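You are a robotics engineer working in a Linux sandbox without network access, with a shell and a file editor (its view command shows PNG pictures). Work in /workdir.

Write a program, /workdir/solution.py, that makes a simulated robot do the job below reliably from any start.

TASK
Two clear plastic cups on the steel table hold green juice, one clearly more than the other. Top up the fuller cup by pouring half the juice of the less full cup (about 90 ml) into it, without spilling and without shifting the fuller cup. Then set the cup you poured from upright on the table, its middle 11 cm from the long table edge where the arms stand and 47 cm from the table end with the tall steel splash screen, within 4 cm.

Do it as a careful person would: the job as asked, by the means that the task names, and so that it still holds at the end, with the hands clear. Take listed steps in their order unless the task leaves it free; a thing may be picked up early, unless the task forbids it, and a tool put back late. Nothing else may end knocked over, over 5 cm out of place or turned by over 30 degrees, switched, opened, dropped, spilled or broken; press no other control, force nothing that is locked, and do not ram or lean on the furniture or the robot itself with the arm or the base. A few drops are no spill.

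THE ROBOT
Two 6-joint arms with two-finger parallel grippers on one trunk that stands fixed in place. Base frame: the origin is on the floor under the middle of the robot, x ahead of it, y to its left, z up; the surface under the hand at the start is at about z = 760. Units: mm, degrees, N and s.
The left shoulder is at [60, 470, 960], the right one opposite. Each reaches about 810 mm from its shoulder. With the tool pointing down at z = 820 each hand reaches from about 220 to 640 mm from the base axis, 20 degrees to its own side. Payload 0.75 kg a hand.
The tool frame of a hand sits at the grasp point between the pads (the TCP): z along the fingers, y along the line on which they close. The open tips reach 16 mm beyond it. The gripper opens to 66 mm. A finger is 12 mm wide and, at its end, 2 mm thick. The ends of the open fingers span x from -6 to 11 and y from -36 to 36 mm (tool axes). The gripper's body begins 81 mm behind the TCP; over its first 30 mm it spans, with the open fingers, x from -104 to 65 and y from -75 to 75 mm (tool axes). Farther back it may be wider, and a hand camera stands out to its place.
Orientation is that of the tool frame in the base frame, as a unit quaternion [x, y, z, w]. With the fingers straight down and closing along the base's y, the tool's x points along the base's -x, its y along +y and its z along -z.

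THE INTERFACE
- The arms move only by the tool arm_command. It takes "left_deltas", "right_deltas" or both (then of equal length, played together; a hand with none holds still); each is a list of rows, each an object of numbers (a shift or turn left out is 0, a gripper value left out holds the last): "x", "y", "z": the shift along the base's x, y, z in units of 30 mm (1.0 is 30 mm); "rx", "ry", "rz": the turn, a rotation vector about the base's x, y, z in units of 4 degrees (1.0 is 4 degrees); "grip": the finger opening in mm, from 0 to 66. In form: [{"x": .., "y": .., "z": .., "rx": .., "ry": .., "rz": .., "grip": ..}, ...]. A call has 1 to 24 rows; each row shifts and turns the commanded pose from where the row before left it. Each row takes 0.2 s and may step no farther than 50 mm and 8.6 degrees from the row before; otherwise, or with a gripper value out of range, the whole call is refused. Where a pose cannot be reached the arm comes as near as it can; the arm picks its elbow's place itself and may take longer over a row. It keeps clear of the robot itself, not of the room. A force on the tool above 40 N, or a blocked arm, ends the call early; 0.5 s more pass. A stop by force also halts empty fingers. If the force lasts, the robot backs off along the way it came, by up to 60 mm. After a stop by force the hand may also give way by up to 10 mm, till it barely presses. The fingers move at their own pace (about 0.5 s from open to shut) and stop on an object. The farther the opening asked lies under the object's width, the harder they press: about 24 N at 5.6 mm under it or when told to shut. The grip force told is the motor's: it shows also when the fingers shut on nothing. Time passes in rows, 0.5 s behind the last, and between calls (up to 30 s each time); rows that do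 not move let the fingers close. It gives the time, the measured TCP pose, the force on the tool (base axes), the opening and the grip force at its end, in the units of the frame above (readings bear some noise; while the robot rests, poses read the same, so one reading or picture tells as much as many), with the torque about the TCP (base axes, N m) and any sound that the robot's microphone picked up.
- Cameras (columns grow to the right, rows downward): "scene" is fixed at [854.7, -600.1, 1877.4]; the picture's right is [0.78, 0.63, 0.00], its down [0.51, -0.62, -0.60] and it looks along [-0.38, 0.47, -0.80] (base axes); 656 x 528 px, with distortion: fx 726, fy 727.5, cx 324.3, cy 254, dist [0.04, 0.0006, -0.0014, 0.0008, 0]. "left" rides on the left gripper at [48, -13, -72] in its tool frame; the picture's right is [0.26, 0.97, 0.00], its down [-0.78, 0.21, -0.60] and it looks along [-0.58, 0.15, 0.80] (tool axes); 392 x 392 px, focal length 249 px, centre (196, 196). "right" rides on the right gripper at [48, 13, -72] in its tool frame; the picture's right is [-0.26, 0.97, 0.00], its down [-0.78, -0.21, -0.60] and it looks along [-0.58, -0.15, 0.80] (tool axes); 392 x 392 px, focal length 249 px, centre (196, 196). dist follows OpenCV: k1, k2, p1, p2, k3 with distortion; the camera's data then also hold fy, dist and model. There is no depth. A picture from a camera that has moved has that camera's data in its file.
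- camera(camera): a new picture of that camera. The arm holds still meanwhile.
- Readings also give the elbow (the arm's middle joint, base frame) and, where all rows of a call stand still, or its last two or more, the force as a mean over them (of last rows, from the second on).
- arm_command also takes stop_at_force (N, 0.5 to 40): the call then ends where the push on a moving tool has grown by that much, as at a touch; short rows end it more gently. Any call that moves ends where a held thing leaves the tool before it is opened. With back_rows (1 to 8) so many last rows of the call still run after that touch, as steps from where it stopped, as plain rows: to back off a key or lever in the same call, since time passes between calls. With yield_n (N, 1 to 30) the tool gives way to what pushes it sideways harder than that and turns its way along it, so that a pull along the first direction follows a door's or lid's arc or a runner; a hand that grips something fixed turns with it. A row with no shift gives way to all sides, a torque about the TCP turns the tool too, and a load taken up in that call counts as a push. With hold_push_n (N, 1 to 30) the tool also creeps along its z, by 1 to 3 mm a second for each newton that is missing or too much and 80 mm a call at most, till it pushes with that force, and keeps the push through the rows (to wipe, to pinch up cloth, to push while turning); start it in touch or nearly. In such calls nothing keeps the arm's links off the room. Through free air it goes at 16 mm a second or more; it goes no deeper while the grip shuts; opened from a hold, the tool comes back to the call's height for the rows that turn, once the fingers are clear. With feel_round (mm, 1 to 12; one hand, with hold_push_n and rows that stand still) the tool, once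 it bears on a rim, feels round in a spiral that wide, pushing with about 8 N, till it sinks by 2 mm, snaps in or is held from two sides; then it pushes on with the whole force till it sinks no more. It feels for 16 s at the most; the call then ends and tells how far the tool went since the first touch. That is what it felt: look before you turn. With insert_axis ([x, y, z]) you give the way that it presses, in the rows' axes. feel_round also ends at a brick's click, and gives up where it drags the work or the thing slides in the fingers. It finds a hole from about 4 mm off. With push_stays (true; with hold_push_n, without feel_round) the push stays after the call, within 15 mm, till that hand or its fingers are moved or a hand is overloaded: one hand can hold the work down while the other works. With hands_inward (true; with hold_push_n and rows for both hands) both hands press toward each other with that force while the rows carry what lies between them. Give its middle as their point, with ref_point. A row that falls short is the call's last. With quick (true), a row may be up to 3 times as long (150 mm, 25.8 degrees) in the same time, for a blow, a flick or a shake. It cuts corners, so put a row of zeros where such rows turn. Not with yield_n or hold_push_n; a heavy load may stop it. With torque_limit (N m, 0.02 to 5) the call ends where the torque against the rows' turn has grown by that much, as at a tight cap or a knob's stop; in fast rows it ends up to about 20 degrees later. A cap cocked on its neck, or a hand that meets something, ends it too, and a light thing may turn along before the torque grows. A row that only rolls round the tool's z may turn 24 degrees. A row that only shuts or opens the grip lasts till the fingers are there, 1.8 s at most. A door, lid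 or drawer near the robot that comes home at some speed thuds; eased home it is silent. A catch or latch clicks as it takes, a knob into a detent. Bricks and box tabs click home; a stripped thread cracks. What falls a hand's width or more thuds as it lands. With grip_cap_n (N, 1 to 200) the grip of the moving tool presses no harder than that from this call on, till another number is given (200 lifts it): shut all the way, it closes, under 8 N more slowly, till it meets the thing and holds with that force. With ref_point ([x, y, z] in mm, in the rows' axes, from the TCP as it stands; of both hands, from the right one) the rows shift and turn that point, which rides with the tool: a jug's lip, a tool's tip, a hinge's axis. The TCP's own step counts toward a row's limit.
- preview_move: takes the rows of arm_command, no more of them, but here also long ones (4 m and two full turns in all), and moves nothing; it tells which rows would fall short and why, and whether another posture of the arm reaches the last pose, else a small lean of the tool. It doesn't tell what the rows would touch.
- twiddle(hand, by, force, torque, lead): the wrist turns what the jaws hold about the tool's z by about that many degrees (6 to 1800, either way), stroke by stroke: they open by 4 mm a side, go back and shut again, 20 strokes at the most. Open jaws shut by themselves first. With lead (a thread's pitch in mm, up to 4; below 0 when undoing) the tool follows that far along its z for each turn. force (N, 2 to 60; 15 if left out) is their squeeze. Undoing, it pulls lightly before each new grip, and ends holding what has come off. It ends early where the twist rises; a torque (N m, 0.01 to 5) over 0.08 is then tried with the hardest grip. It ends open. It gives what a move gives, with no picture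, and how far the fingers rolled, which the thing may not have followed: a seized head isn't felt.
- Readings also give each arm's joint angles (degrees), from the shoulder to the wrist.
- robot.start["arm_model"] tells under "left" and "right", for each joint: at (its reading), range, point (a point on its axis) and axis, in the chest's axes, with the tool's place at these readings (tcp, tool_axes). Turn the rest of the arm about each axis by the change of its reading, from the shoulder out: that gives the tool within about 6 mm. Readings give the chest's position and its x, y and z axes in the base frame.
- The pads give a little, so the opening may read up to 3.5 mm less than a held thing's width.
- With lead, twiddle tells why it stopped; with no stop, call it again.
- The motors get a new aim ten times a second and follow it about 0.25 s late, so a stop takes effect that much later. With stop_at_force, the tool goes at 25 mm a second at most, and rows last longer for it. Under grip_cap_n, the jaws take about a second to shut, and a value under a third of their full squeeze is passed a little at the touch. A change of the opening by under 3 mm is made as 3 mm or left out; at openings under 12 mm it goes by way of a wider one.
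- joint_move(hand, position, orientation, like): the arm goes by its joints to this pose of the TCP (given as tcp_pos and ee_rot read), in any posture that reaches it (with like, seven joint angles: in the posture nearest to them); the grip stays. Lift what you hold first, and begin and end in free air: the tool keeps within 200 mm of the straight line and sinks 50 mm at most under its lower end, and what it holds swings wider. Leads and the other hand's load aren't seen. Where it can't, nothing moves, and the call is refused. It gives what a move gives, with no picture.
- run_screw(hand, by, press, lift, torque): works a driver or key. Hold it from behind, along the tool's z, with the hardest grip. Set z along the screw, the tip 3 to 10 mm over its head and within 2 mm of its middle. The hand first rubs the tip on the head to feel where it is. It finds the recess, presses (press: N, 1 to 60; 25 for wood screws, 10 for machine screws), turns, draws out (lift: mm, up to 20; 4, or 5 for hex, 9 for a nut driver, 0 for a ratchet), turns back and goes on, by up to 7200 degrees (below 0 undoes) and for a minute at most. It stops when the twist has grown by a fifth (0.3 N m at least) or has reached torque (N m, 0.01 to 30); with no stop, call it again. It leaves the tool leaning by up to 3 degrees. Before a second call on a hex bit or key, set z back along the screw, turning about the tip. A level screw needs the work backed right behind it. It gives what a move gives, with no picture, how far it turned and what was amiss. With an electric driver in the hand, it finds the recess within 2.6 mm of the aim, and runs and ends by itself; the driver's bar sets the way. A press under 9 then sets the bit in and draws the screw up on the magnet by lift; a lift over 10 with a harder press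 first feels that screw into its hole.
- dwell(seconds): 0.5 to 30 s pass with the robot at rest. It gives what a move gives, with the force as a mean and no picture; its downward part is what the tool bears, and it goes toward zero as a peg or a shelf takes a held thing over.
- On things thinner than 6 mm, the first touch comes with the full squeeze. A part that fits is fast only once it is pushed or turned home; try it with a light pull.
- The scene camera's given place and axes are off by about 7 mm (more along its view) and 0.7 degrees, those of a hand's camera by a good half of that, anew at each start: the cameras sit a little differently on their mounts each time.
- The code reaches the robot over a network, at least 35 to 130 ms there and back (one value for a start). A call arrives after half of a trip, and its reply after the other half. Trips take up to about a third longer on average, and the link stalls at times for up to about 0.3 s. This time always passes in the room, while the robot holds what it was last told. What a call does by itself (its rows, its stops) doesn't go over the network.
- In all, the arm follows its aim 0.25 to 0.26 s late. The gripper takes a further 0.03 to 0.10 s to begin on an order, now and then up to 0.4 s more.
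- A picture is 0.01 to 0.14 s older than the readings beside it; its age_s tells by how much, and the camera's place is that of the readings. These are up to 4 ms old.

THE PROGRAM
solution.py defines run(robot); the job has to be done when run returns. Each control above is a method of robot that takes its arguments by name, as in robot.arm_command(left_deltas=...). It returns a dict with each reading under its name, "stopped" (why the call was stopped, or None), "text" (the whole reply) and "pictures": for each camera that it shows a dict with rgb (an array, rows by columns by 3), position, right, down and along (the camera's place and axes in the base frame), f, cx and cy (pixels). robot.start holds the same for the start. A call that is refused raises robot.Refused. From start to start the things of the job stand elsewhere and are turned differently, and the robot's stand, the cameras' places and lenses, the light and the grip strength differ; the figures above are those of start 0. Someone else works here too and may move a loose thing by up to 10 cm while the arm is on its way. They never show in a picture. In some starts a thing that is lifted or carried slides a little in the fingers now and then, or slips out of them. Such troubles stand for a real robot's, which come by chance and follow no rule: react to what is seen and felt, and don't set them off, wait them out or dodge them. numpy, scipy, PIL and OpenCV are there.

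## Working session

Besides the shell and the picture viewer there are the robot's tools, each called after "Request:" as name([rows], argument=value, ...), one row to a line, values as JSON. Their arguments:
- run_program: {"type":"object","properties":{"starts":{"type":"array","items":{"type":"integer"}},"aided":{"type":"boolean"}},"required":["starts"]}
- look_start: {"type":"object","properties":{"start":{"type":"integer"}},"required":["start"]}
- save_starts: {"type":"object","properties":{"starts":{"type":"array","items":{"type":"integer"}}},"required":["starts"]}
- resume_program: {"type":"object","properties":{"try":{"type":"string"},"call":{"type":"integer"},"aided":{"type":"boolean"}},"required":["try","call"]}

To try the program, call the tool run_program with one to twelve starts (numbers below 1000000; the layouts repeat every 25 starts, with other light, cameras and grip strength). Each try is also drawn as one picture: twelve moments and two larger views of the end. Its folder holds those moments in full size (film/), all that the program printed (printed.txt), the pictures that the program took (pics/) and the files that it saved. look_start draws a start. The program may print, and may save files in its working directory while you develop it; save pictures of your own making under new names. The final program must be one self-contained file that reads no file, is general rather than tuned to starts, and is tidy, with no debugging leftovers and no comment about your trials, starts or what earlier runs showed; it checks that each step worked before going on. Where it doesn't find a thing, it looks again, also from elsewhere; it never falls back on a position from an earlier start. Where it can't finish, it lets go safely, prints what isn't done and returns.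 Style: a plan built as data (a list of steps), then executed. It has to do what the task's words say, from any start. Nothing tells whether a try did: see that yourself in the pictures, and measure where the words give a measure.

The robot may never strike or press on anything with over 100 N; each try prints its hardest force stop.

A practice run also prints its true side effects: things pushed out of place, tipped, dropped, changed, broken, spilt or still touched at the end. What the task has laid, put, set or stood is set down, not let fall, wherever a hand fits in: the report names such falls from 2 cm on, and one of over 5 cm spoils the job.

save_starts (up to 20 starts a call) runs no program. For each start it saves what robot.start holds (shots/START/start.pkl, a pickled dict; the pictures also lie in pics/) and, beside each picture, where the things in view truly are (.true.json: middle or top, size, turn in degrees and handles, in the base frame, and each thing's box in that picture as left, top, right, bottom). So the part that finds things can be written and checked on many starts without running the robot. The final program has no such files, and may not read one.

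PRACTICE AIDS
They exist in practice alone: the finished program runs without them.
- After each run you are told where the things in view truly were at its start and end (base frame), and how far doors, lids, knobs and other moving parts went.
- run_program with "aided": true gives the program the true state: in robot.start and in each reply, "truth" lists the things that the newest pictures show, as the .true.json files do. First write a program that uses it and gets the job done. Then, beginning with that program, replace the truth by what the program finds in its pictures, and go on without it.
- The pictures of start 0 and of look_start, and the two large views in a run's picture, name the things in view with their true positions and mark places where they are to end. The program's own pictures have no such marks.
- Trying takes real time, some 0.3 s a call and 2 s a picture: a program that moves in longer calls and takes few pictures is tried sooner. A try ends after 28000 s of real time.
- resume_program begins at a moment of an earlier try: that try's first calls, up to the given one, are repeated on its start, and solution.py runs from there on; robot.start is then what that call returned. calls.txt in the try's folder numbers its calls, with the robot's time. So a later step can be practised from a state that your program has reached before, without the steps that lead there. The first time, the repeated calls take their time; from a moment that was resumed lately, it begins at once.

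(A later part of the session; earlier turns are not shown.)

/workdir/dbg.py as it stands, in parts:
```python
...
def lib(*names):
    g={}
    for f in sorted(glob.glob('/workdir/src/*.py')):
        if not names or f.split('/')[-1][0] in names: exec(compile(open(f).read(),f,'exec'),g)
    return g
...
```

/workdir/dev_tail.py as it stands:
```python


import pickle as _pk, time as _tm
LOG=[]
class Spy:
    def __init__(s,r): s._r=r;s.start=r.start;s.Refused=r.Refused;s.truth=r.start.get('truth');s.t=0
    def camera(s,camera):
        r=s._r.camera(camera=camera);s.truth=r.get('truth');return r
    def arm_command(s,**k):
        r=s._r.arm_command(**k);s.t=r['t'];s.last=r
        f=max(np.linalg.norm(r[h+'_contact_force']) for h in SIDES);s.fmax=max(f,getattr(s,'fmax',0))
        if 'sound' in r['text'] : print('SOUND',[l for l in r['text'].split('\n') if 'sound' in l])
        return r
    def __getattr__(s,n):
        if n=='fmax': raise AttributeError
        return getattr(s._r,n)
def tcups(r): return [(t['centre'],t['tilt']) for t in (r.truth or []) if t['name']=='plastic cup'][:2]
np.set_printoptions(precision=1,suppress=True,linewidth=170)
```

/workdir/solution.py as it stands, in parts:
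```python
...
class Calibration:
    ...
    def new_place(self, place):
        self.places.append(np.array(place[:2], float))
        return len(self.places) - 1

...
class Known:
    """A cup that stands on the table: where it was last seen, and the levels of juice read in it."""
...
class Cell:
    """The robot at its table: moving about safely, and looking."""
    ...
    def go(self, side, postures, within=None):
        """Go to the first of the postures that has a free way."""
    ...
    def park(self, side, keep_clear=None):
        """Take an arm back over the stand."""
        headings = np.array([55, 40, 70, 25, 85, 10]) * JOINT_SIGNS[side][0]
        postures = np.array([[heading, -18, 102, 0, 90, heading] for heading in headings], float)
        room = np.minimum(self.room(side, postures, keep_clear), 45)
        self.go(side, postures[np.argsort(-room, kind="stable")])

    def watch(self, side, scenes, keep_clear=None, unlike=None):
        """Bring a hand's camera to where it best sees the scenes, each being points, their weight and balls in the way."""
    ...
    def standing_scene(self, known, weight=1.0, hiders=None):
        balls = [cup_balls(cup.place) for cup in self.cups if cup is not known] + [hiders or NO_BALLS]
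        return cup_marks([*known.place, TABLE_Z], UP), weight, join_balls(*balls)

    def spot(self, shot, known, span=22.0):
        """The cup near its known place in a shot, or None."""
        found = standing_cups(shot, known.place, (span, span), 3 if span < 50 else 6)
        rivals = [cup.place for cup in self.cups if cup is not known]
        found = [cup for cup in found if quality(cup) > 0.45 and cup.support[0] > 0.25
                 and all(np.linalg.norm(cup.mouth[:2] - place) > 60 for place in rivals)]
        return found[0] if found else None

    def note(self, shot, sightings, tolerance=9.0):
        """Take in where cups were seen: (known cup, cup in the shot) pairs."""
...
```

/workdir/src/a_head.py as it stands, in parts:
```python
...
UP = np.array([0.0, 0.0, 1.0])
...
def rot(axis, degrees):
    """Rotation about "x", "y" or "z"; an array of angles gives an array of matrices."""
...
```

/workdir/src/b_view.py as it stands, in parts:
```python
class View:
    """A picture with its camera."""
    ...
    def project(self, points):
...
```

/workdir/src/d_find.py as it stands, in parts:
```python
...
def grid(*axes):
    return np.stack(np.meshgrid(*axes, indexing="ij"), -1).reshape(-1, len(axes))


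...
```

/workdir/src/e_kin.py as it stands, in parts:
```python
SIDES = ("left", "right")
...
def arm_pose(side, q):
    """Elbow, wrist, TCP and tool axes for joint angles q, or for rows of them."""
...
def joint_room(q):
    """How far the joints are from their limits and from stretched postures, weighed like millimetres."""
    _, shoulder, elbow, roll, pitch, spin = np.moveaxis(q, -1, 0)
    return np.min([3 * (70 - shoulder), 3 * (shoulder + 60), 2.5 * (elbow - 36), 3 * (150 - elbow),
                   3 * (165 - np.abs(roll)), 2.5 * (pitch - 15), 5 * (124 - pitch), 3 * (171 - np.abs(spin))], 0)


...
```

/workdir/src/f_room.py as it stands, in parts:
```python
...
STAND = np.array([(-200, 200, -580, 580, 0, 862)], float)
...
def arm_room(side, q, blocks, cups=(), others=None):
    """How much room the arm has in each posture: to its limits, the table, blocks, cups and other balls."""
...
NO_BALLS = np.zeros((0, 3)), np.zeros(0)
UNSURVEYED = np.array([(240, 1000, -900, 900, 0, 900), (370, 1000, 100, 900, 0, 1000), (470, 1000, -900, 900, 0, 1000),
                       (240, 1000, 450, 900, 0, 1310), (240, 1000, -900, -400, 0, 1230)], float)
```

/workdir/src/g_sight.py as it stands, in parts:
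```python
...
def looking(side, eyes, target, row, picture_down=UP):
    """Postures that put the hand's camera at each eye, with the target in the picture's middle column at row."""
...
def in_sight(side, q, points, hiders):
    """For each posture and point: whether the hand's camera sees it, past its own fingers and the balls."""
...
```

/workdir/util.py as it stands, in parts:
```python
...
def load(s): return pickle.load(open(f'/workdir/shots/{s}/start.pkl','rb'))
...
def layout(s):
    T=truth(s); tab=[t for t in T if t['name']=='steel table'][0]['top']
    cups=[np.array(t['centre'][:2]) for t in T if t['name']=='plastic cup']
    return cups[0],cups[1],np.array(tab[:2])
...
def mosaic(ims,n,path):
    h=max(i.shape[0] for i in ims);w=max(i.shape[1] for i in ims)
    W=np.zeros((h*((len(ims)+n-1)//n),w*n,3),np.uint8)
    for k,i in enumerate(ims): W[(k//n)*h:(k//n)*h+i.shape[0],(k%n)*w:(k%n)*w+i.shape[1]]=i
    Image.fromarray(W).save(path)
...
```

View /workdir/pics/m.png

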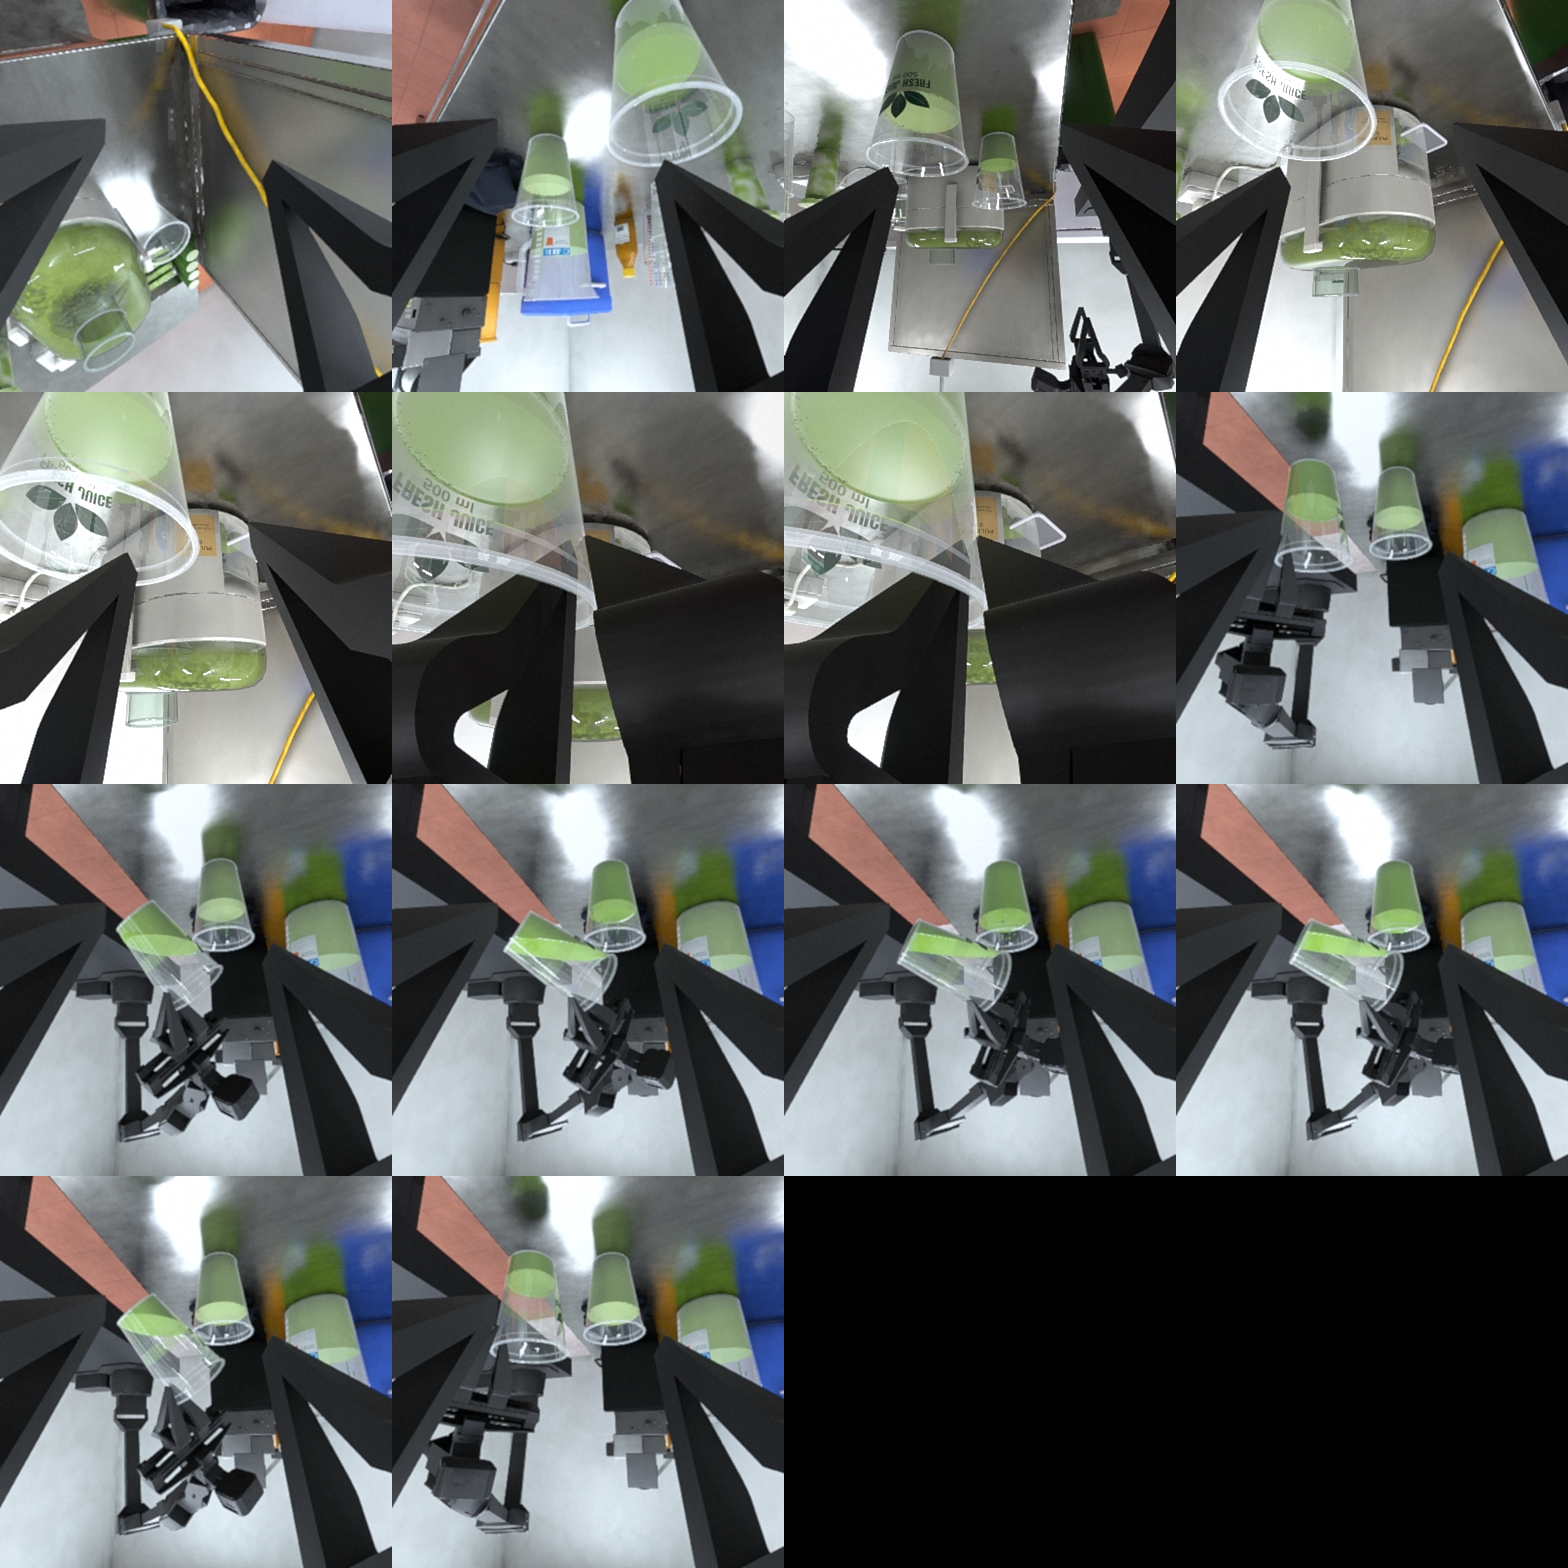

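```bash
cd /workdir; cat > t6.py <<'E'
from dbg import *
G=lib();View=G['View']
def wire(v,C,k=2):
    im=cv2.resize(v.rgb.astype(np.uint8),None,fx=k,fy=k,interpolation=cv2.INTER_CUBIC)
    c=np.array([*C,760.])
    for a,b in [(c,c+[0,-600,0]),(c,c+[620,0,0]),(c,c+[0,0,550]),(c+[0,0,550],c+[620,0,550]),(c+[620,0,0],c+[620,0,550])]:
        for p in v.project(np.linspace(a,b,13)): cv2.circle(im,tuple(int(x) for x in (p+.5)*k),2,(255,0,0),-1)
    return im
if __name__=='__main__':
    L=pickle.load(open('runs/006_start2/log.pkl','rb'));T=layout(2)[2]
    ims=[wire(View(L[i][2]),T+[-310,540]) for i in (0,2)]
    mosaic(ims,2,'pics/m.png')
E
python3 t6.py
```

```text
(no output)
```

View /workdir/pics/m.png

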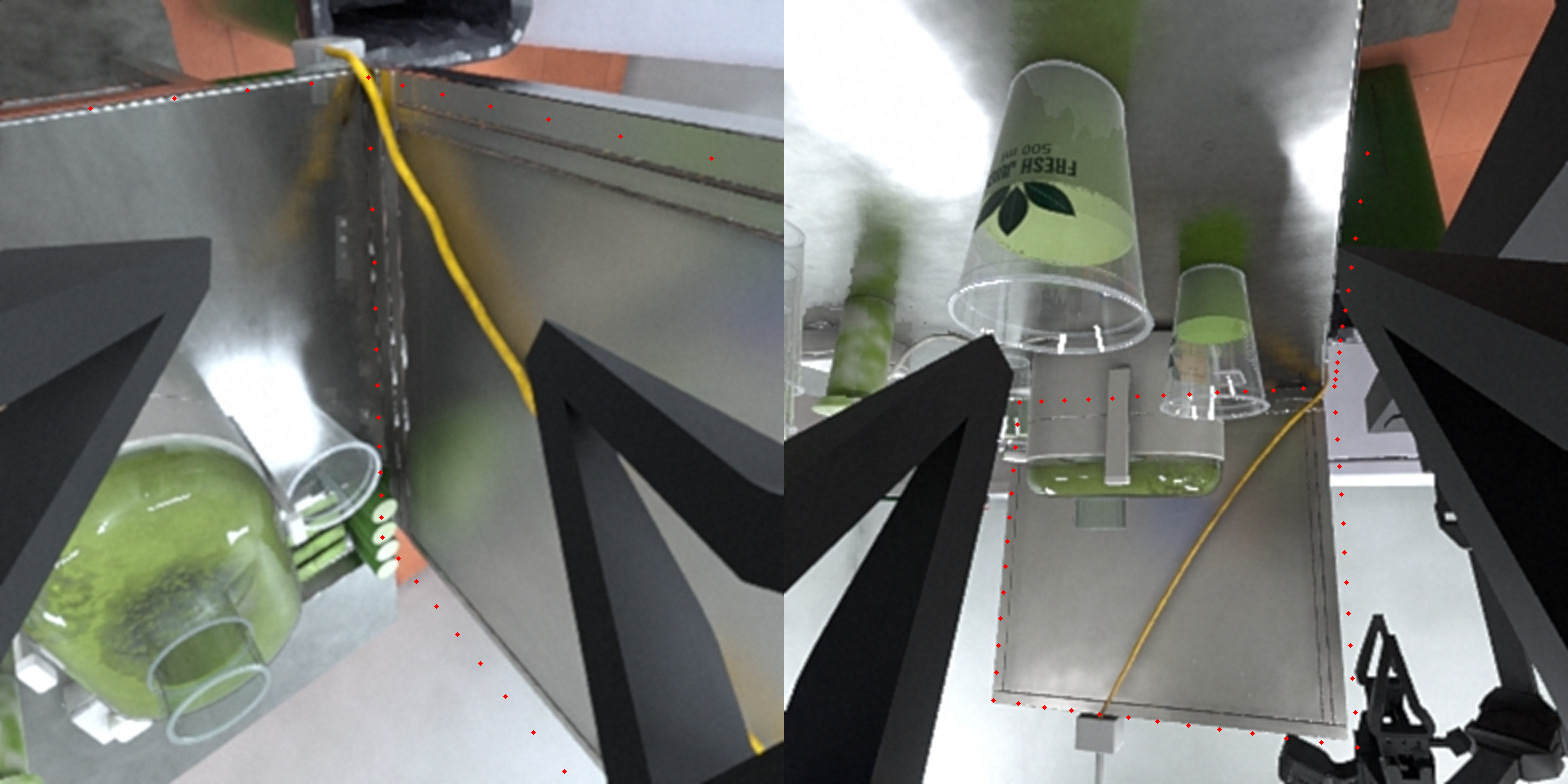

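```bash
cd /workdir; cat > t7.py <<'E'
from dbg import *
G=lib();globals().update(G)
bl=np.vstack([STAND,UNSURVEYED])
for side,eye,row,pd in [('left',(420,230,1150),110,-UP),('left',(450,200,1150),110,-UP),('left',(400,120,1130),110,-UP),('left',(160,230,1150),110,-UP),('left',(420,200,1150),90,np.array([-1.,0,0])),('left',(420,200,1100),90,UP),('right',(400,0,1150),110,-UP),('right',(400,-50,1100),90,UP)]:
    q=looking(side,np.array(eye,float),np.array([300,565,790.]),row,pd);print(side,eye,q,joint_room(q),arm_room(side,q,bl),arm_pose(side,q)[2])
E
python3 t7.py
```

```text
left (420, 230, 1150) [-42.23  43.31  41.3   47.11 145.14  70.31] -105.6876578417463 -105.6876578417463 [ 406.62  268.41 1072.52]
left (450, 200, 1150) [-41.91  60.23  11.31  70.85 155.16  95.41] -155.8179069142389 -155.8179069142389 [ 419.15  254.17 1068.34]
left (400, 120, 1130) [-52.59  63.56  11.31  77.1  155.92  99.42] -159.57525862607028 -159.57525862607028 [ 374.36  189.78 1052.99]
left (160, 230, 1150) [-82.63   4.41 103.16  33.9  126.59  51.54] -12.963332392602922 -12.963332392602922 [ 176.32  268.1  1072.94]
left (420, 200, 1150) [-49.39  23.93  60.4   35.89 126.92 159.68] -14.612931182008424 -14.612931182008424 [ 370.88  251.3  1098.89]
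left (420, 200, 1100) [ -39.46   25.45   59.45   23.45  125.69 -124.19] -8.466346622395449 -8.466346622395449 [ 393.65  278.98 1073.07]
right (400, 0, 1150) [42.72 29.69 71.28 79.88 56.02 71.46] 88.21097395697504 16.296066933492078 [ 389.65   56.38 1083.88]
right (400, -50, 1100) [ 45.38  29.6   54.81  41.96  67.16 -75.52] 47.02864846791755 37.54653645604057 [ 386.38   36.03 1091.65]
```

```bash
cd /workdir; cat > t7.py <<'E'
from dbg import *
G=lib();globals().update(G)
bl=np.vstack([STAND,UNSURVEYED])
c=np.array([300,565,760.])
marks=np.array([c+[dx,dy,0]+d*np.array(a) for dx in(-50,50) for dy in(-75,75) for a in((1,0,0),(0,-1,0),(0,0,1)) for d in (0,60,120,180)])
for side in SIDES:
    x,y,z,roll,row=grid(np.arange(150,560,50.),np.arange(0,360,50.),(1080,1140,1200,1260),np.arange(0,360,20.),(70,110,150)).T
    eyes=np.c_[x,y,z];pd=rot('z',roll)[...,0]
    q=looking(side,eyes,c+[20,-20,20],row,pd);room=arm_room(side,q,bl);ok=room>20
    q,eyes,roll,row,room=q[ok],eyes[ok],roll[ok],row[ok],room[ok]
    seen=in_sight(side,q,marks,NO_BALLS).mean(1)
    print(side,ok.sum())
    for X in np.arange(150,560,100.):
        k=np.where(eyes[:,0]==X)[0]
        if len(k)==0: continue
        m=seen[k]-np.linalg.norm(eyes[k]-c,axis=1)/2000
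        for j in k[np.argsort(-m)[:3]]: print(eyes[j],roll[j],row[j],'%.2f'%seen[j],'%.0f'%room[j],q[j])
E
python3 t7.py
```

```text
left 2108
[ 150.  350. 1080.] 280.0 150.0 0.96 54 [-70.59  -9.83 129.86  30.6  110.14   5.09]
[ 150.  300. 1080.] 300.0 150.0 0.96 45 [-68.25  -1.23 118.65  24.83 114.99 -11.37]
[ 150.  300. 1080.] 80.0 150.0 0.96 46 [ -73.66  -40.76  134.75   25.91   89.01 -142.61]
[ 250.  350. 1200.] 0.0 70.0 1.00 29 [-35.57 -10.9   91.51  21.28 114.11 -14.66]
[ 250.  300. 1200.] 0.0 70.0 1.00 20 [-43.83  -3.6   84.8   23.42 119.93 -21.35]
[ 250.  200. 1080.] 0.0 70.0 0.98 26 [-56.47  17.2   85.45  27.22 118.86 -37.89]
[ 350.  300. 1200.] 140.0 150.0 1.00 23 [ -37.82  -15.78   96.24   21.48   93.57 -159.53]
[ 350.  350. 1140.] 260.0 110.0 0.94 31 [-41.43   3.2   98.57  34.53 108.51  79.85]
[ 350.  150. 1140.] 120.0 150.0 1.00 35 [ -55.44    9.85   76.72   26.82  106.68 -159.27]
[ 450.  250. 1140.] 140.0 150.0 1.00 35 [ -35.49   11.12   74.56   22.47  102.83 -159.17]
[ 450.  300. 1200.] 140.0 150.0 1.00 21 [ -26.42    5.49   70.11   14.96  105.08 -148.21]
[ 450.  250. 1200.] 140.0 150.0 1.00 42 [ -34.43   11.82   61.82   20.41  110.47 -154.12]
right 1754
[ 150.  100. 1080.] 0.0 70.0 1.00 23 [75.11 24.77 75.34 11.42 24.22 56.33]
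[ 150.  100. 1080.] 20.0 70.0 1.00 37 [75.61 26.21 70.45  7.38 29.62 47.39]
[ 150.  150. 1080.] 20.0 70.0 0.98 24 [77.44 39.89 45.68  0.47 43.64 52.86]
[ 250.  100. 1080.] 0.0 70.0 1.00 48 [62.25 36.56 56.29 38.88 42.35 27.51]
[ 250.  100. 1080.] 280.0 150.0 0.98 24 [ 63.01  33.56  79.38 106.61  32.78  22.51]
[ 250.  100. 1080.] 0.0 110.0 0.98 35 [61.06 40.57 50.08 45.25 50.72 23.51]
[ 350.  100. 1140.] 240.0 110.0 1.00 25 [ 62.17  30.87  64.02  36.92  26.85 162.6 ]
[ 350.  100. 1140.] 260.0 110.0 0.98 42 [ 58.38  32.73  64.03  57.84  31.72 117.78]
[ 350.    0. 1080.] 40.0 110.0 1.00 22 [46.49 42.01 45.24 53.51 72.27 -8.66]
[ 450.   50. 1140.] 260.0 110.0 1.00 37 [ 46.1   38.54  53.55  64.29  49.46 123.99]
[ 450.   50. 1140.] 240.0 110.0 1.00 45 [ 48.56  35.66  54.88  54.2   45.22 152.98]
[ 450.   50. 1200.] 240.0 150.0 1.00 25 [ 49.77  35.14  46.09  43.86  43.78 162.1 ]
```

```bash
cd /workdir; cat > e4.py <<'E'
def run(robot):
    robot=Spy(robot);c=Cell(robot)
    def shot(cam,tag,reply=None):
        r=reply or robot.camera(camera=cam);p=r['pictures'][cam]
        LOG.append((tag,cam,dict(p),c.arms[cam].read_joints if cam in SIDES else None,tcups(robot)));return c.shot(cam,r)
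    try:
        T=np.array([t for t in robot.start['truth'] if t['name']=='steel table'][0]['top'][:2])
        (a,_),(b,_)=tcups(robot)
        A=Known('A',a,c.calibration.new_place(a),52);B=Known('B',b,c.calibration.new_place(b),74);c.cups=[A,B]
        for cam in('scene','left','right'):
            s=shot(cam,'start',robot.start);seen=[(k,c.spot(s,k,40)) for k in c.cups];c.note(s,[x for x in seen if x[1]],60)
        tg=np.array([320,545,780.])
        for h,eye,roll,row in [('left',(270,320,1190),0,70),('left',(450,250,1140),140,150),('right',(300,80,1100),0,70)]:
            if h=='right': c.park('left')
            q=looking(h,np.array(eye,float),tg,row,rot('z',roll)[:,0]);c.go(h,[q]);shot(h,'corner')
        c.corner=T+[-310,540]
        for h in ('right','left'):
            c.watch(h,[c.standing_scene(k) for k in c.cups]);s=shot(h,'survey')
            seen=[(k,c.spot(s,k,40)) for k in c.cups];c.note(s,[x for x in seen if x[1]],40)
            c.park(h)
    finally: _pk.dump(LOG,open('log.pkl','wb'))
E
cat src/*.py dev_tail.py e4.py > solution.py
```

```text
(no output)
```

Request:
run_program(starts=[100,101,103,104,106,107,109,111], aided=true)

```text
start 100: the program ran to its end; ended at 43 s after 15 calls; force stops 0; side effects: none; picture: runs/007_start100/film.png
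truly, at the start (base frame, mm): plastic cup middle [399.0, 13.0, 823.0], turned 128.0 degrees; plastic cup middle [522.0, -172.0, 823.0], turned -53.0 degrees; steel table top [610.0, -50.0, 760.0], turned -90.0 degrees; right juicer latch middle [539.0, 133.0, 890.0], turned to 0.0 degrees (shut 0.0, open 28.0); juicer lid middle [562.0, 217.0, 947.0], turned -90.0 degrees; pulp lump middle [458.0, 201.0, 795.0], turned 160.0 degrees; pulp lump middle [455.0, 221.0, 792.0], turned 99.0 degrees; pulp box middle [456.0, 217.0, 805.0], turned -90.0 degrees; wiping cloth middle [432.0, -348.0, 777.0], its own corners [[451.0, -413.0, 761.0], [510.0, -340.0, 763.0], [424.0, -252.0, 761.0], [384.0, -370.0, 761.0]], 23% lying open; juicer strainer middle [590.0, 211.0, 889.0], turned -90.0 degrees; left juicer latch middle [539.0, 301.0, 890.0], turned to 0.0 degrees (shut 0.0, open 28.0); juicer middle [584.0, 217.0, 835.0], turned -90.0 degrees
truly, at the end (base frame, mm): plastic cup middle [399.0, 13.0, 823.0], turned 128.0 degrees; plastic cup middle [522.0, -172.0, 823.0], turned -53.0 degrees; steel table top [610.0, -50.0, 760.0], turned -90.0 degrees; juicer lid middle [562.0, 217.0, 947.0], turned -90.0 degrees; yellow power lead middle [495.0, 480.0, 1003.0]; left juicer latch middle [539.0, 301.0, 890.0], turned to 0.0 degrees (shut 0.0, open 28.0); pulp box middle [456.0, 217.0, 805.0], turned -90.0 degrees; right juicer latch middle [539.0, 133.0, 890.0], turned to 0.0 degrees (shut 0.0, open 28.0); wiping cloth middle [432.0, -348.0, 777.0], its own corners [[451.0, -413.0, 761.0], [510.0, -340.0, 763.0], [424.0, -252.0, 761.0], [384.0, -370.0, 761.0]], 23% lying open; juicer strainer middle [590.0, 211.0, 889.0], turned -90.0 degrees; juicer middle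 [584.0, 217.0, 835.0], turned -90.0 degrees
truly, parts that move: right juicer latch turns from 0 (shut) to 28 (open) degrees: 0 at the start, 0 to 0 on the way, 0 at the end; left juicer latch turns from 0 (shut) to 28 (open) degrees: 0 at the start, 0 to 0 on the way, 0 at the end; juicer speed dial turns from 0 (shut) to 90 (open) degrees: 0 at the start, 0 to 0 on the way, 0 at the end

start 101: the program ran to its end; ended at 42 s after 15 calls; force stops 0; side effects: none; picture: runs/007_start101/film.png
truly, at the start (base frame, mm): plastic cup middle [512.0, -10.0, 823.0], turned 12.0 degrees; plastic cup middle [493.0, -169.0, 823.0], turned -174.0 degrees; steel table top [610.0, -50.0, 760.0], turned -90.0 degrees; right juicer latch middle [539.0, 133.0, 890.0], turned to 0.0 degrees (shut 0.0, open 28.0); juicer lid middle [562.0, 217.0, 947.0], turned -90.0 degrees; pulp lump middle [458.0, 201.0, 795.0], turned 160.0 degrees; pulp lump middle [455.0, 221.0, 792.0], turned 99.0 degrees; pulp box middle [456.0, 217.0, 805.0], turned -90.0 degrees; wiping cloth middle [432.0, -348.0, 777.0], its own corners [[451.0, -413.0, 761.0], [510.0, -340.0, 763.0], [424.0, -252.0, 761.0], [384.0, -370.0, 761.0]], 23% lying open; pulp lump middle [458.0, 229.0, 780.0], turned -89.0 degrees; juicer strainer middle [590.0, 211.0, 889.0], turned -90.0 degrees; left juicer latch middle [539.0, 301.0, 890.0], turned to 0.0 degrees (shut 0.0, open 28.0); juicer middle [584.0, 217.0, 835.0], turned -90.0 degrees
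truly, at the end (base frame, mm): plastic cup middle [512.0, -10.0, 823.0], turned 12.0 degrees; plastic cup middle [493.0, -169.0, 823.0], turned -174.0 degrees; steel table top [610.0, -50.0, 760.0], turned -90.0 degrees; juicer lid middle [562.0, 217.0, 947.0], turned -90.0 degrees; yellow power lead middle [495.0, 480.0, 1003.0]; left juicer latch middle [539.0, 301.0, 890.0], turned to 0.0 degrees (shut 0.0, open 28.0); right juicer latch middle [539.0, 133.0, 890.0], turned to 0.0 degrees (shut 0.0, open 28.0); wiping cloth middle [432.0, -348.0, 777.0], its own corners [[451.0, -413.0, 761.0], [510.0, -340.0, 763.0], [424.0, -252.0, 761.0], [384.0, -370.0, 761.0]], 23% lying open; juicer strainer middle [590.0, 211.0, 889.0], turned -90.0 degrees
truly, parts that move: right juicer latch turns from 0 (shut) to 28 (open) degrees: 0 at the start, 0 to 0 on the way, 0 at the end; left juicer latch turns from 0 (shut) to 28 (open) degrees: 0 at the start, 0 to 0 on the way, 0 at the end; juicer speed dial turns from 0 (shut) to 90 (open) degrees: 0 at the start, 0 to 0 on the way, 0 at the end

start 103: the program ran to its end; ended at 43 s after 16 calls; force stops 0; side effects: none; picture: runs/007_start103/film.png
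truly, at the start (base frame, mm): plastic cup middle [405.0, -38.0, 823.0], turned 54.0 degrees; plastic cup middle [503.0, -187.0, 823.0], turned -6.0 degrees; steel table top [610.0, -50.0, 760.0], turned -90.0 degrees; right juicer latch middle [539.0, 133.0, 890.0], turned to 0.0 degrees (shut 0.0, open 28.0); juicer lid middle [562.0, 217.0, 947.0], turned -90.0 degrees; wiping cloth middle [432.0, -348.0, 777.0], its own corners [[451.0, -413.0, 761.0], [510.0, -340.0, 763.0], [424.0, -252.0, 761.0], [384.0, -370.0, 761.0]], 23% lying open; pulp lump middle [458.0, 201.0, 795.0], turned 160.0 degrees; pulp lump middle [455.0, 221.0, 792.0], turned 99.0 degrees; pulp box middle [456.0, 217.0, 805.0], turned -90.0 degrees; juicer strainer middle [590.0, 211.0, 889.0], turned -90.0 degrees; left juicer latch middle [539.0, 301.0, 890.0], turned to 0.0 degrees (shut 0.0, open 28.0); juicer middle [584.0, 217.0, 835.0], turned -90.0 degrees
truly, at the end (base frame, mm): plastic cup middle [405.0, -38.0, 823.0], turned 54.0 degrees; plastic cup middle [503.0, -187.0, 823.0], turned -6.0 degrees; steel table top [610.0, -50.0, 760.0], turned -90.0 degrees; juicer lid middle [562.0, 217.0, 947.0], turned -90.0 degrees; yellow power lead middle [495.0, 480.0, 1003.0]; left juicer latch middle [539.0, 301.0, 890.0], turned to 0.0 degrees (shut 0.0, open 28.0); pulp box middle [456.0, 217.0, 805.0], turned -90.0 degrees; right juicer latch middle [539.0, 133.0, 890.0], turned to 0.0 degrees (shut 0.0, open 28.0); wiping cloth middle [432.0, -348.0, 777.0], its own corners [[451.0, -413.0, 761.0], [510.0, -340.0, 763.0], [424.0, -252.0, 761.0], [384.0, -370.0, 761.0]], 23% lying open; juicer strainer middle [590.0, 211.0, 889.0], turned -90.0 degrees; juicer middle [584.0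, 217.0, 835.0], turned -90.0 degrees
truly, parts that move: right juicer latch turns from 0 (shut) to 28 (open) degrees: 0 at the start, 0 to 0 on the way, 0 at the end; left juicer latch turns from 0 (shut) to 28 (open) degrees: 0 at the start, 0 to 0 on the way, 0 at the end; juicer speed dial turns from 0 (shut) to 90 (open) degrees: 0 at the start, 0 to 0 on the way, 0 at the end

start 104: the program ran to its end; ended at 44 s after 16 calls; force stops 0; side effects: none; picture: runs/007_start104/film.png
truly, at the start (base frame, mm): plastic cup middle [301.0, 83.0, 823.0], turned -8.0 degrees; plastic cup middle [465.0, -100.0, 823.0], turned 40.0 degrees; steel table top [560.0, 0.0, 760.0], turned -90.0 degrees; juicer lid middle [512.0, 267.0, 947.0], turned -90.0 degrees; right juicer latch middle [489.0, 183.0, 890.0], turned to 0.0 degrees (shut 0.0, open 28.0); juicer strainer middle [540.0, 261.0, 889.0], turned -90.0 degrees; left juicer latch middle [489.0, 351.0, 890.0], turned to 0.0 degrees (shut 0.0, open 28.0); pulp box middle [406.0, 267.0, 805.0], turned -90.0 degrees; juicer middle [534.0, 267.0, 835.0], turned -90.0 degrees; yellow power lead middle [445.0, 530.0, 1003.0]; wiping cloth middle [382.0, -298.0, 777.0], its own corners [[401.0, -363.0, 761.0], [460.0, -290.0, 763.0], [374.0, -202.0, 761.0], [334.0, -320.0, 761.0]], 23% lying open; plastic cup middle [541.0, 404.0, 823.0], turned 110.0 degrees; juicer speed dial middle [633.0, 323.0, 830.0], turned to 0.0 degrees (shut 0.0, open 90.0)
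truly, at the end (base frame, mm): plastic cup middle [301.0, 83.0, 823.0], turned -8.0 degrees; plastic cup middle [465.0, -100.0, 823.0], turned 40.0 degrees; steel table top [560.0, 0.0, 760.0], turned -90.0 degrees; juicer lid middle [512.0, 267.0, 947.0], turned -90.0 degrees; right juicer latch middle [489.0, 183.0, 890.0], turned to 0.0 degrees (shut 0.0, open 28.0); left juicer latch middle [489.0, 351.0, 890.0], turned to 0.0 degrees (shut 0.0, open 28.0); pulp lump middle [408.0, 251.0, 795.0], turned 160.0 degrees; pulp box middle [406.0, 267.0, 805.0], turned -90.0 degrees; wiping cloth middle [382.0, -298.0, 777.0], its own corners [[401.0, -363.0, 761.0], [460.0, -290.0, 763.0], [374.0, -202.0, 761.0], [334.0, -320.0, 761.0]], 23% lying open; pulp lump middle [409.0, 250.0, 779.0], turned -39.0 degrees; yellow power lead middle [445.0, 530.0, 1003.0]; juicer strainer middle [540.0, 261.0, 889.0], turned -90.0 degrees; juicer middle [534.0, 267.0, 835.0], turned -90.0 degrees; film roll middle [406.0, -612.0, 1152.0], turned to -0.0 degrees (shut 0.0, open 360.0); cup sealer middle [402.0, -607.0, 970.0], turned -90.0 degrees; measuring jug middle [585.0, -363.0, 875.0], turned 69.0 degrees
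truly, parts that move: right juicer latch turns from 0 (shut) to 28 (open) degrees: 0 at the start, 0 to 0 on the way, 0 at the end; left juicer latch turns from 0 (shut) to 28 (open) degrees: 0 at the start, 0 to 0 on the way, 0 at the end; juicer speed dial turns from 0 (shut) to 90 (open) degrees: 0 at the start, 0 to 0 on the way, 0 at the end; film roll turns from 0 (shut) to 360 (open) degrees: -0 at the start, -0 to -0 on the way, -0 at the end

start 106: the program ran to its end; ended at 40 s after 15 calls; force stops 0; side effects: none; picture: runs/007_start106/film.png
truly, at the start (base frame, mm): plastic cup middle [391.0, 170.0, 823.0], turned 173.0 degrees; plastic cup middle [440.0, -40.0, 823.0], turned 122.0 degrees; steel table top [560.0, 50.0, 760.0], turned -90.0 degrees; juicer lid middle [512.0, 317.0, 947.0], turned -90.0 degrees; right juicer latch middle [489.0, 233.0, 890.0], turned to 0.0 degrees (shut 0.0, open 28.0); juicer strainer middle [540.0, 311.0, 889.0], turned -90.0 degrees; left juicer latch middle [489.0, 401.0, 890.0], turned to 0.0 degrees (shut 0.0, open 28.0); pulp box middle [406.0, 317.0, 805.0], turned -90.0 degrees; juicer middle [534.0, 317.0, 835.0], turned -90.0 degrees; yellow power lead middle [445.0, 580.0, 1003.0]; wiping cloth middle [382.0, -248.0, 777.0], its own corners [[401.0, -313.0, 761.0], [460.0, -240.0, 763.0], [374.0, -152.0, 761.0], [334.0, -270.0, 761.0]], 23% lying open; plastic cup middle [541.0, 454.0, 823.0], turned 110.0 degrees; juicer speed dial middle [633.0, 373.0, 830.0], turned to 0.0 degrees (shut 0.0, open 90.0); plastic cup middle [685.0, -36.0, 914.0], turned 75.0 degrees; measuring jug middle [585.0, -313.0, 875.0], turned 69.0 degrees; plastic cup middle [693.0, 317.0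, 823.0], turned 90.0 degrees
truly, at the end (base frame, mm): plastic cup middle [391.0, 170.0, 823.0], turned 173.0 degrees; plastic cup middle [440.0, -40.0, 823.0], turned 122.0 degrees; steel table top [560.0, 50.0, 760.0], turned -90.0 degrees; juicer lid middle [512.0, 317.0, 947.0], turned -90.0 degrees; right juicer latch middle [489.0, 233.0, 890.0], turned to 0.0 degrees (shut 0.0, open 28.0); wiping cloth middle [382.0, -248.0, 777.0], its own corners [[401.0, -313.0, 761.0], [460.0, -240.0, 763.0], [374.0, -152.0, 761.0], [334.0, -270.0, 761.0]], 23% lying open; left juicer latch middle [489.0, 401.0, 890.0], turned to 0.0 degrees (shut 0.0, open 28.0); film roll middle [406.0, -562.0, 1152.0], turned to -0.0 degrees (shut 0.0, open 360.0); juicer strainer middle [540.0, 311.0, 889.0], turned -90.0 degrees; cup sealer middle [402.0, -557.0, 970.0], turned -90.0 degrees; juicer middle [534.0, 317.0, 835.0], turned -90.0 degrees; yellow power lead middle [445.0, 580.0, 1003.0]; measuring jug middle [585.0, -313.0, 875.0], turned 69.0 degrees
truly, parts that move: right juicer latch turns from 0 (shut) to 28 (open) degrees: 0 at the start, 0 to 0 on the way, 0 at the end; left juicer latch turns from 0 (shut) to 28 (open) degrees: 0 at the start, 0 to 0 on the way, 0 at the end; juicer speed dial turns from 0 (shut) to 90 (open) degrees: 0 at the start, 0 to 0 on the way, 0 at the end; film roll turns from 0 (shut) to 360 (open) degrees: -0 at the start, -0 to -0 on the way, -0 at the end

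start 107: the program ran to its end; ended at 43 s after 15 calls; force stops 0; side effects: none; picture: runs/007_start107/film.png
truly, at the start (base frame, mm): plastic cup middle [508.0, 54.0, 823.0], turned -131.0 degrees; plastic cup middle [440.0, -129.0, 823.0], turned 125.0 degrees; steel table top [560.0, 0.0, 760.0], turned -90.0 degrees; right juicer latch middle [489.0, 183.0, 890.0], turned to 0.0 degrees (shut 0.0, open 28.0); juicer lid middle [512.0, 267.0, 947.0], turned -90.0 degrees; pulp lump middle [408.0, 250.0, 795.0], turned 160.0 degrees; pulp box middle [407.0, 267.0, 805.0], turned -90.0 degrees; pulp lump middle [405.0, 271.0, 792.0], turned 99.0 degrees; juicer strainer middle [540.0, 261.0, 889.0], turned -90.0 degrees; juicer middle [534.0, 267.0, 835.0], turned -90.0 degrees; wiping cloth middle [382.0, -298.0, 777.0], its own corners [[401.0, -363.0, 761.0], [460.0, -290.0, 763.0], [374.0, -202.0, 761.0], [334.0, -320.0, 761.0]], 23% lying open
truly, at the end (base frame, mm): plastic cup middle [508.0, 54.0, 823.0], turned -131.0 degrees; plastic cup middle [440.0, -129.0, 823.0], turned 125.0 degrees; steel table top [560.0, 0.0, 760.0], turned -90.0 degrees; juicer lid middle [512.0, 267.0, 947.0], turned -90.0 degrees; right juicer latch middle [489.0, 183.0, 890.0], turned to 0.0 degrees (shut 0.0, open 28.0); pulp box middle [407.0, 267.0, 805.0], turned -90.0 degrees; wiping cloth middle [382.0, -298.0, 777.0], its own corners [[401.0, -363.0, 761.0], [460.0, -290.0, 763.0], [374.0, -202.0, 761.0], [334.0, -320.0, 761.0]], 23% lying open; juicer strainer middle [540.0, 261.0, 889.0], turned -90.0 degrees; juicer middle [534.0, 267.0, 835.0], turned -90.0 degrees; film roll middle [406.0, -612.0, 1152.0], turned to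 -0.0 degrees (shut 0.0, open 360.0); cup sealer middle [402.0, -608.0, 970.0], turned -90.0 degrees; measuring jug middle [584.0, -363.0, 875.0], turned 69.0 degrees
truly, parts that move: right juicer latch turns from 0 (shut) to 28 (open) degrees: 0 at the start, 0 to 0 on the way, 0 at the end; left juicer latch turns from 0 (shut) to 28 (open) degrees: 0 at the start, 0 to 0 on the way, 0 at the end; film roll turns from 0 (shut) to 360 (open) degrees: -0 at the start, -0 to -0 on the way, -0 at the end

start 109: the program ran to its end; ended at 42 s after 15 calls; force stops 0; side effects: none; picture: runs/007_start109/film.png
truly, at the start (base frame, mm): plastic cup middle [328.0, 99.0, 823.0], turned -1.0 degrees; plastic cup middle [404.0, -51.0, 823.0], turned -178.0 degrees; steel table top [560.0, 50.0, 760.0], turned -90.0 degrees; right juicer latch middle [489.0, 233.0, 890.0], turned to 0.0 degrees (shut 0.0, open 28.0); juicer lid middle [512.0, 317.0, 947.0], turned -90.0 degrees; pulp lump middle [408.0, 300.0, 795.0], turned 160.0 degrees; juicer strainer middle [540.0, 311.0, 889.0], turned -90.0 degrees; pulp box middle [407.0, 317.0, 805.0], turned -90.0 degrees; pulp lump middle [405.0, 321.0, 792.0], turned 99.0 degrees; left juicer latch middle [489.0, 401.0, 890.0], turned to 0.0 degrees (shut 0.0, open 28.0); wiping cloth middle [382.0, -248.0, 777.0], its own corners [[401.0, -313.0, 761.0], [460.0, -240.0, 763.0], [374.0, -152.0, 761.0], [334.0, -270.0, 761.0]], 23% lying open; juicer middle [534.0, 317.0, 835.0], turned -90.0 degrees; measuring jug middle [585.0, -313.0, 875.0], turned 69.0 degrees; yellow power lead middle [445.0, 580.0, 1003.0]
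truly, at the end (base frame, mm): plastic cup middle [328.0, 99.0, 823.0], turned -1.0 degrees; plastic cup middle [404.0, -51.0, 823.0], turned -178.0 degrees; steel table top [560.0, 50.0, 760.0], turned -90.0 degrees; juicer lid middle [512.0, 317.0, 947.0], turned -90.0 degrees; right juicer latch middle [489.0, 233.0, 890.0], turned to 0.0 degrees (shut 0.0, open 28.0); wiping cloth middle [382.0, -248.0, 777.0], its own corners [[401.0, -313.0, 761.0], [460.0, -240.0, 763.0], [374.0, -152.0, 761.0], [334.0, -270.0, 761.0]], 23% lying open; film roll middle [406.0, -562.0, 1152.0], turned to -0.0 degrees (shut 0.0, open 360.0); left juicer latch middle [489.0, 401.0, 890.0], turned to 0.0 degrees (shut 0.0, open 28.0); juicer strainer middle [540.0, 311.0, 889.0], turned -90.0 degrees; cup sealer middle [402.0, -558.0, 970.0], turned -90.0 degrees; yellow power lead middle [445.0, 580.0, 1003.0]; juicer middle [534.0, 317.0, 835.0], turned -90.0 degrees; measuring jug middle [585.0, -313.0, 875.0], turned 69.0 degrees
truly, parts that move: right juicer latch turns from 0 (shut) to 28 (open) degrees: 0 at the start, 0 to 0 on the way, 0 at the end; left juicer latch turns from 0 (shut) to 28 (open) degrees: 0 at the start, 0 to 0 on the way, 0 at the end; juicer speed dial turns from 0 (shut) to 90 (open) degrees: 0 at the start, 0 to 0 on the way, 0 at the end; film roll turns from 0 (shut) to 360 (open) degrees: -0 at the start, -0 to -0 on the way, -0 at the end

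start 111: the program ran to its end; ended at 42 s after 15 calls; force stops 0; side effects: none; picture: runs/007_start111/film.png
truly, at the start (base frame, mm): plastic cup middle [465.0, 32.0, 823.0], turned 56.0 degrees; plastic cup middle [501.0, -115.0, 823.0], turned 42.0 degrees; steel table top [660.0, 0.0, 760.0], turned -90.0 degrees; right juicer latch middle [589.0, 183.0, 890.0], turned to 0.0 degrees (shut 0.0, open 28.0); juicer lid middle [612.0, 267.0, 947.0], turned -90.0 degrees; pulp lump middle [508.0, 250.0, 795.0], turned 160.0 degrees; pulp lump middle [505.0, 271.0, 792.0], turned 99.0 degrees; pulp box middle [507.0, 267.0, 805.0], turned -90.0 degrees; wiping cloth middle [482.0, -298.0, 777.0], its own corners [[501.0, -363.0, 761.0], [560.0, -290.0, 763.0], [474.0, -202.0, 761.0], [434.0, -320.0, 761.0]], 23% lying open; juicer strainer middle [640.0, 261.0, 889.0], turned -90.0 degrees
truly, at the end (base frame, mm): plastic cup middle [465.0, 32.0, 823.0], turned 56.0 degrees; plastic cup middle [501.0, -115.0, 823.0], turned 42.0 degrees; steel table top [660.0, 0.0, 760.0], turned -90.0 degrees; wiping cloth middle [482.0, -298.0, 777.0], its own corners [[501.0, -363.0, 761.0], [560.0, -290.0, 763.0], [474.0, -202.0, 761.0], [434.0, -320.0, 761.0]], 23% lying open; juicer lid middle [612.0, 267.0, 947.0], turned -90.0 degrees; right juicer latch middle [589.0, 183.0, 890.0], turned to 0.0 degrees (shut 0.0, open 28.0); yellow power lead middle [545.0, 530.0, 1003.0]
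truly, parts that move: right juicer latch turns from 0 (shut) to 28 (open) degrees: 0 at the start, 0 to 0 on the way, 0 at the end; left juicer latch turns from 0 (shut) to 28 (open) degrees: 0 at the start, 0 to 0 on the way, 0 at the end; tool drawer slides from 0 (shut) to 340 (open) mm: 0 at the start, 0 to 0 on the way, 0 at the end; sealer plate slides from 0 (shut) to 26 (open) mm: -0 at the start, -0 to -0 on the way, -0 at the end
```

```bash
cd /workdir; cat > t8.py <<'E'
from t6 import *
ims=[]
for s in (100,104,106,111):
    L=pickle.load(open(f'runs/007_start{s}/log.pkl','rb'));T=layout(s%25)[2]
    ims+=[wire(View(l[2]),T+[-310,540],1) for l in L if l[0]=='corner']
ims=[ims[i*3+j] for j in range(3) for i in range(4)]
mosaic(ims,4,'pics/m.png')
E
python3 t8.py
```

```text
(no output)
```

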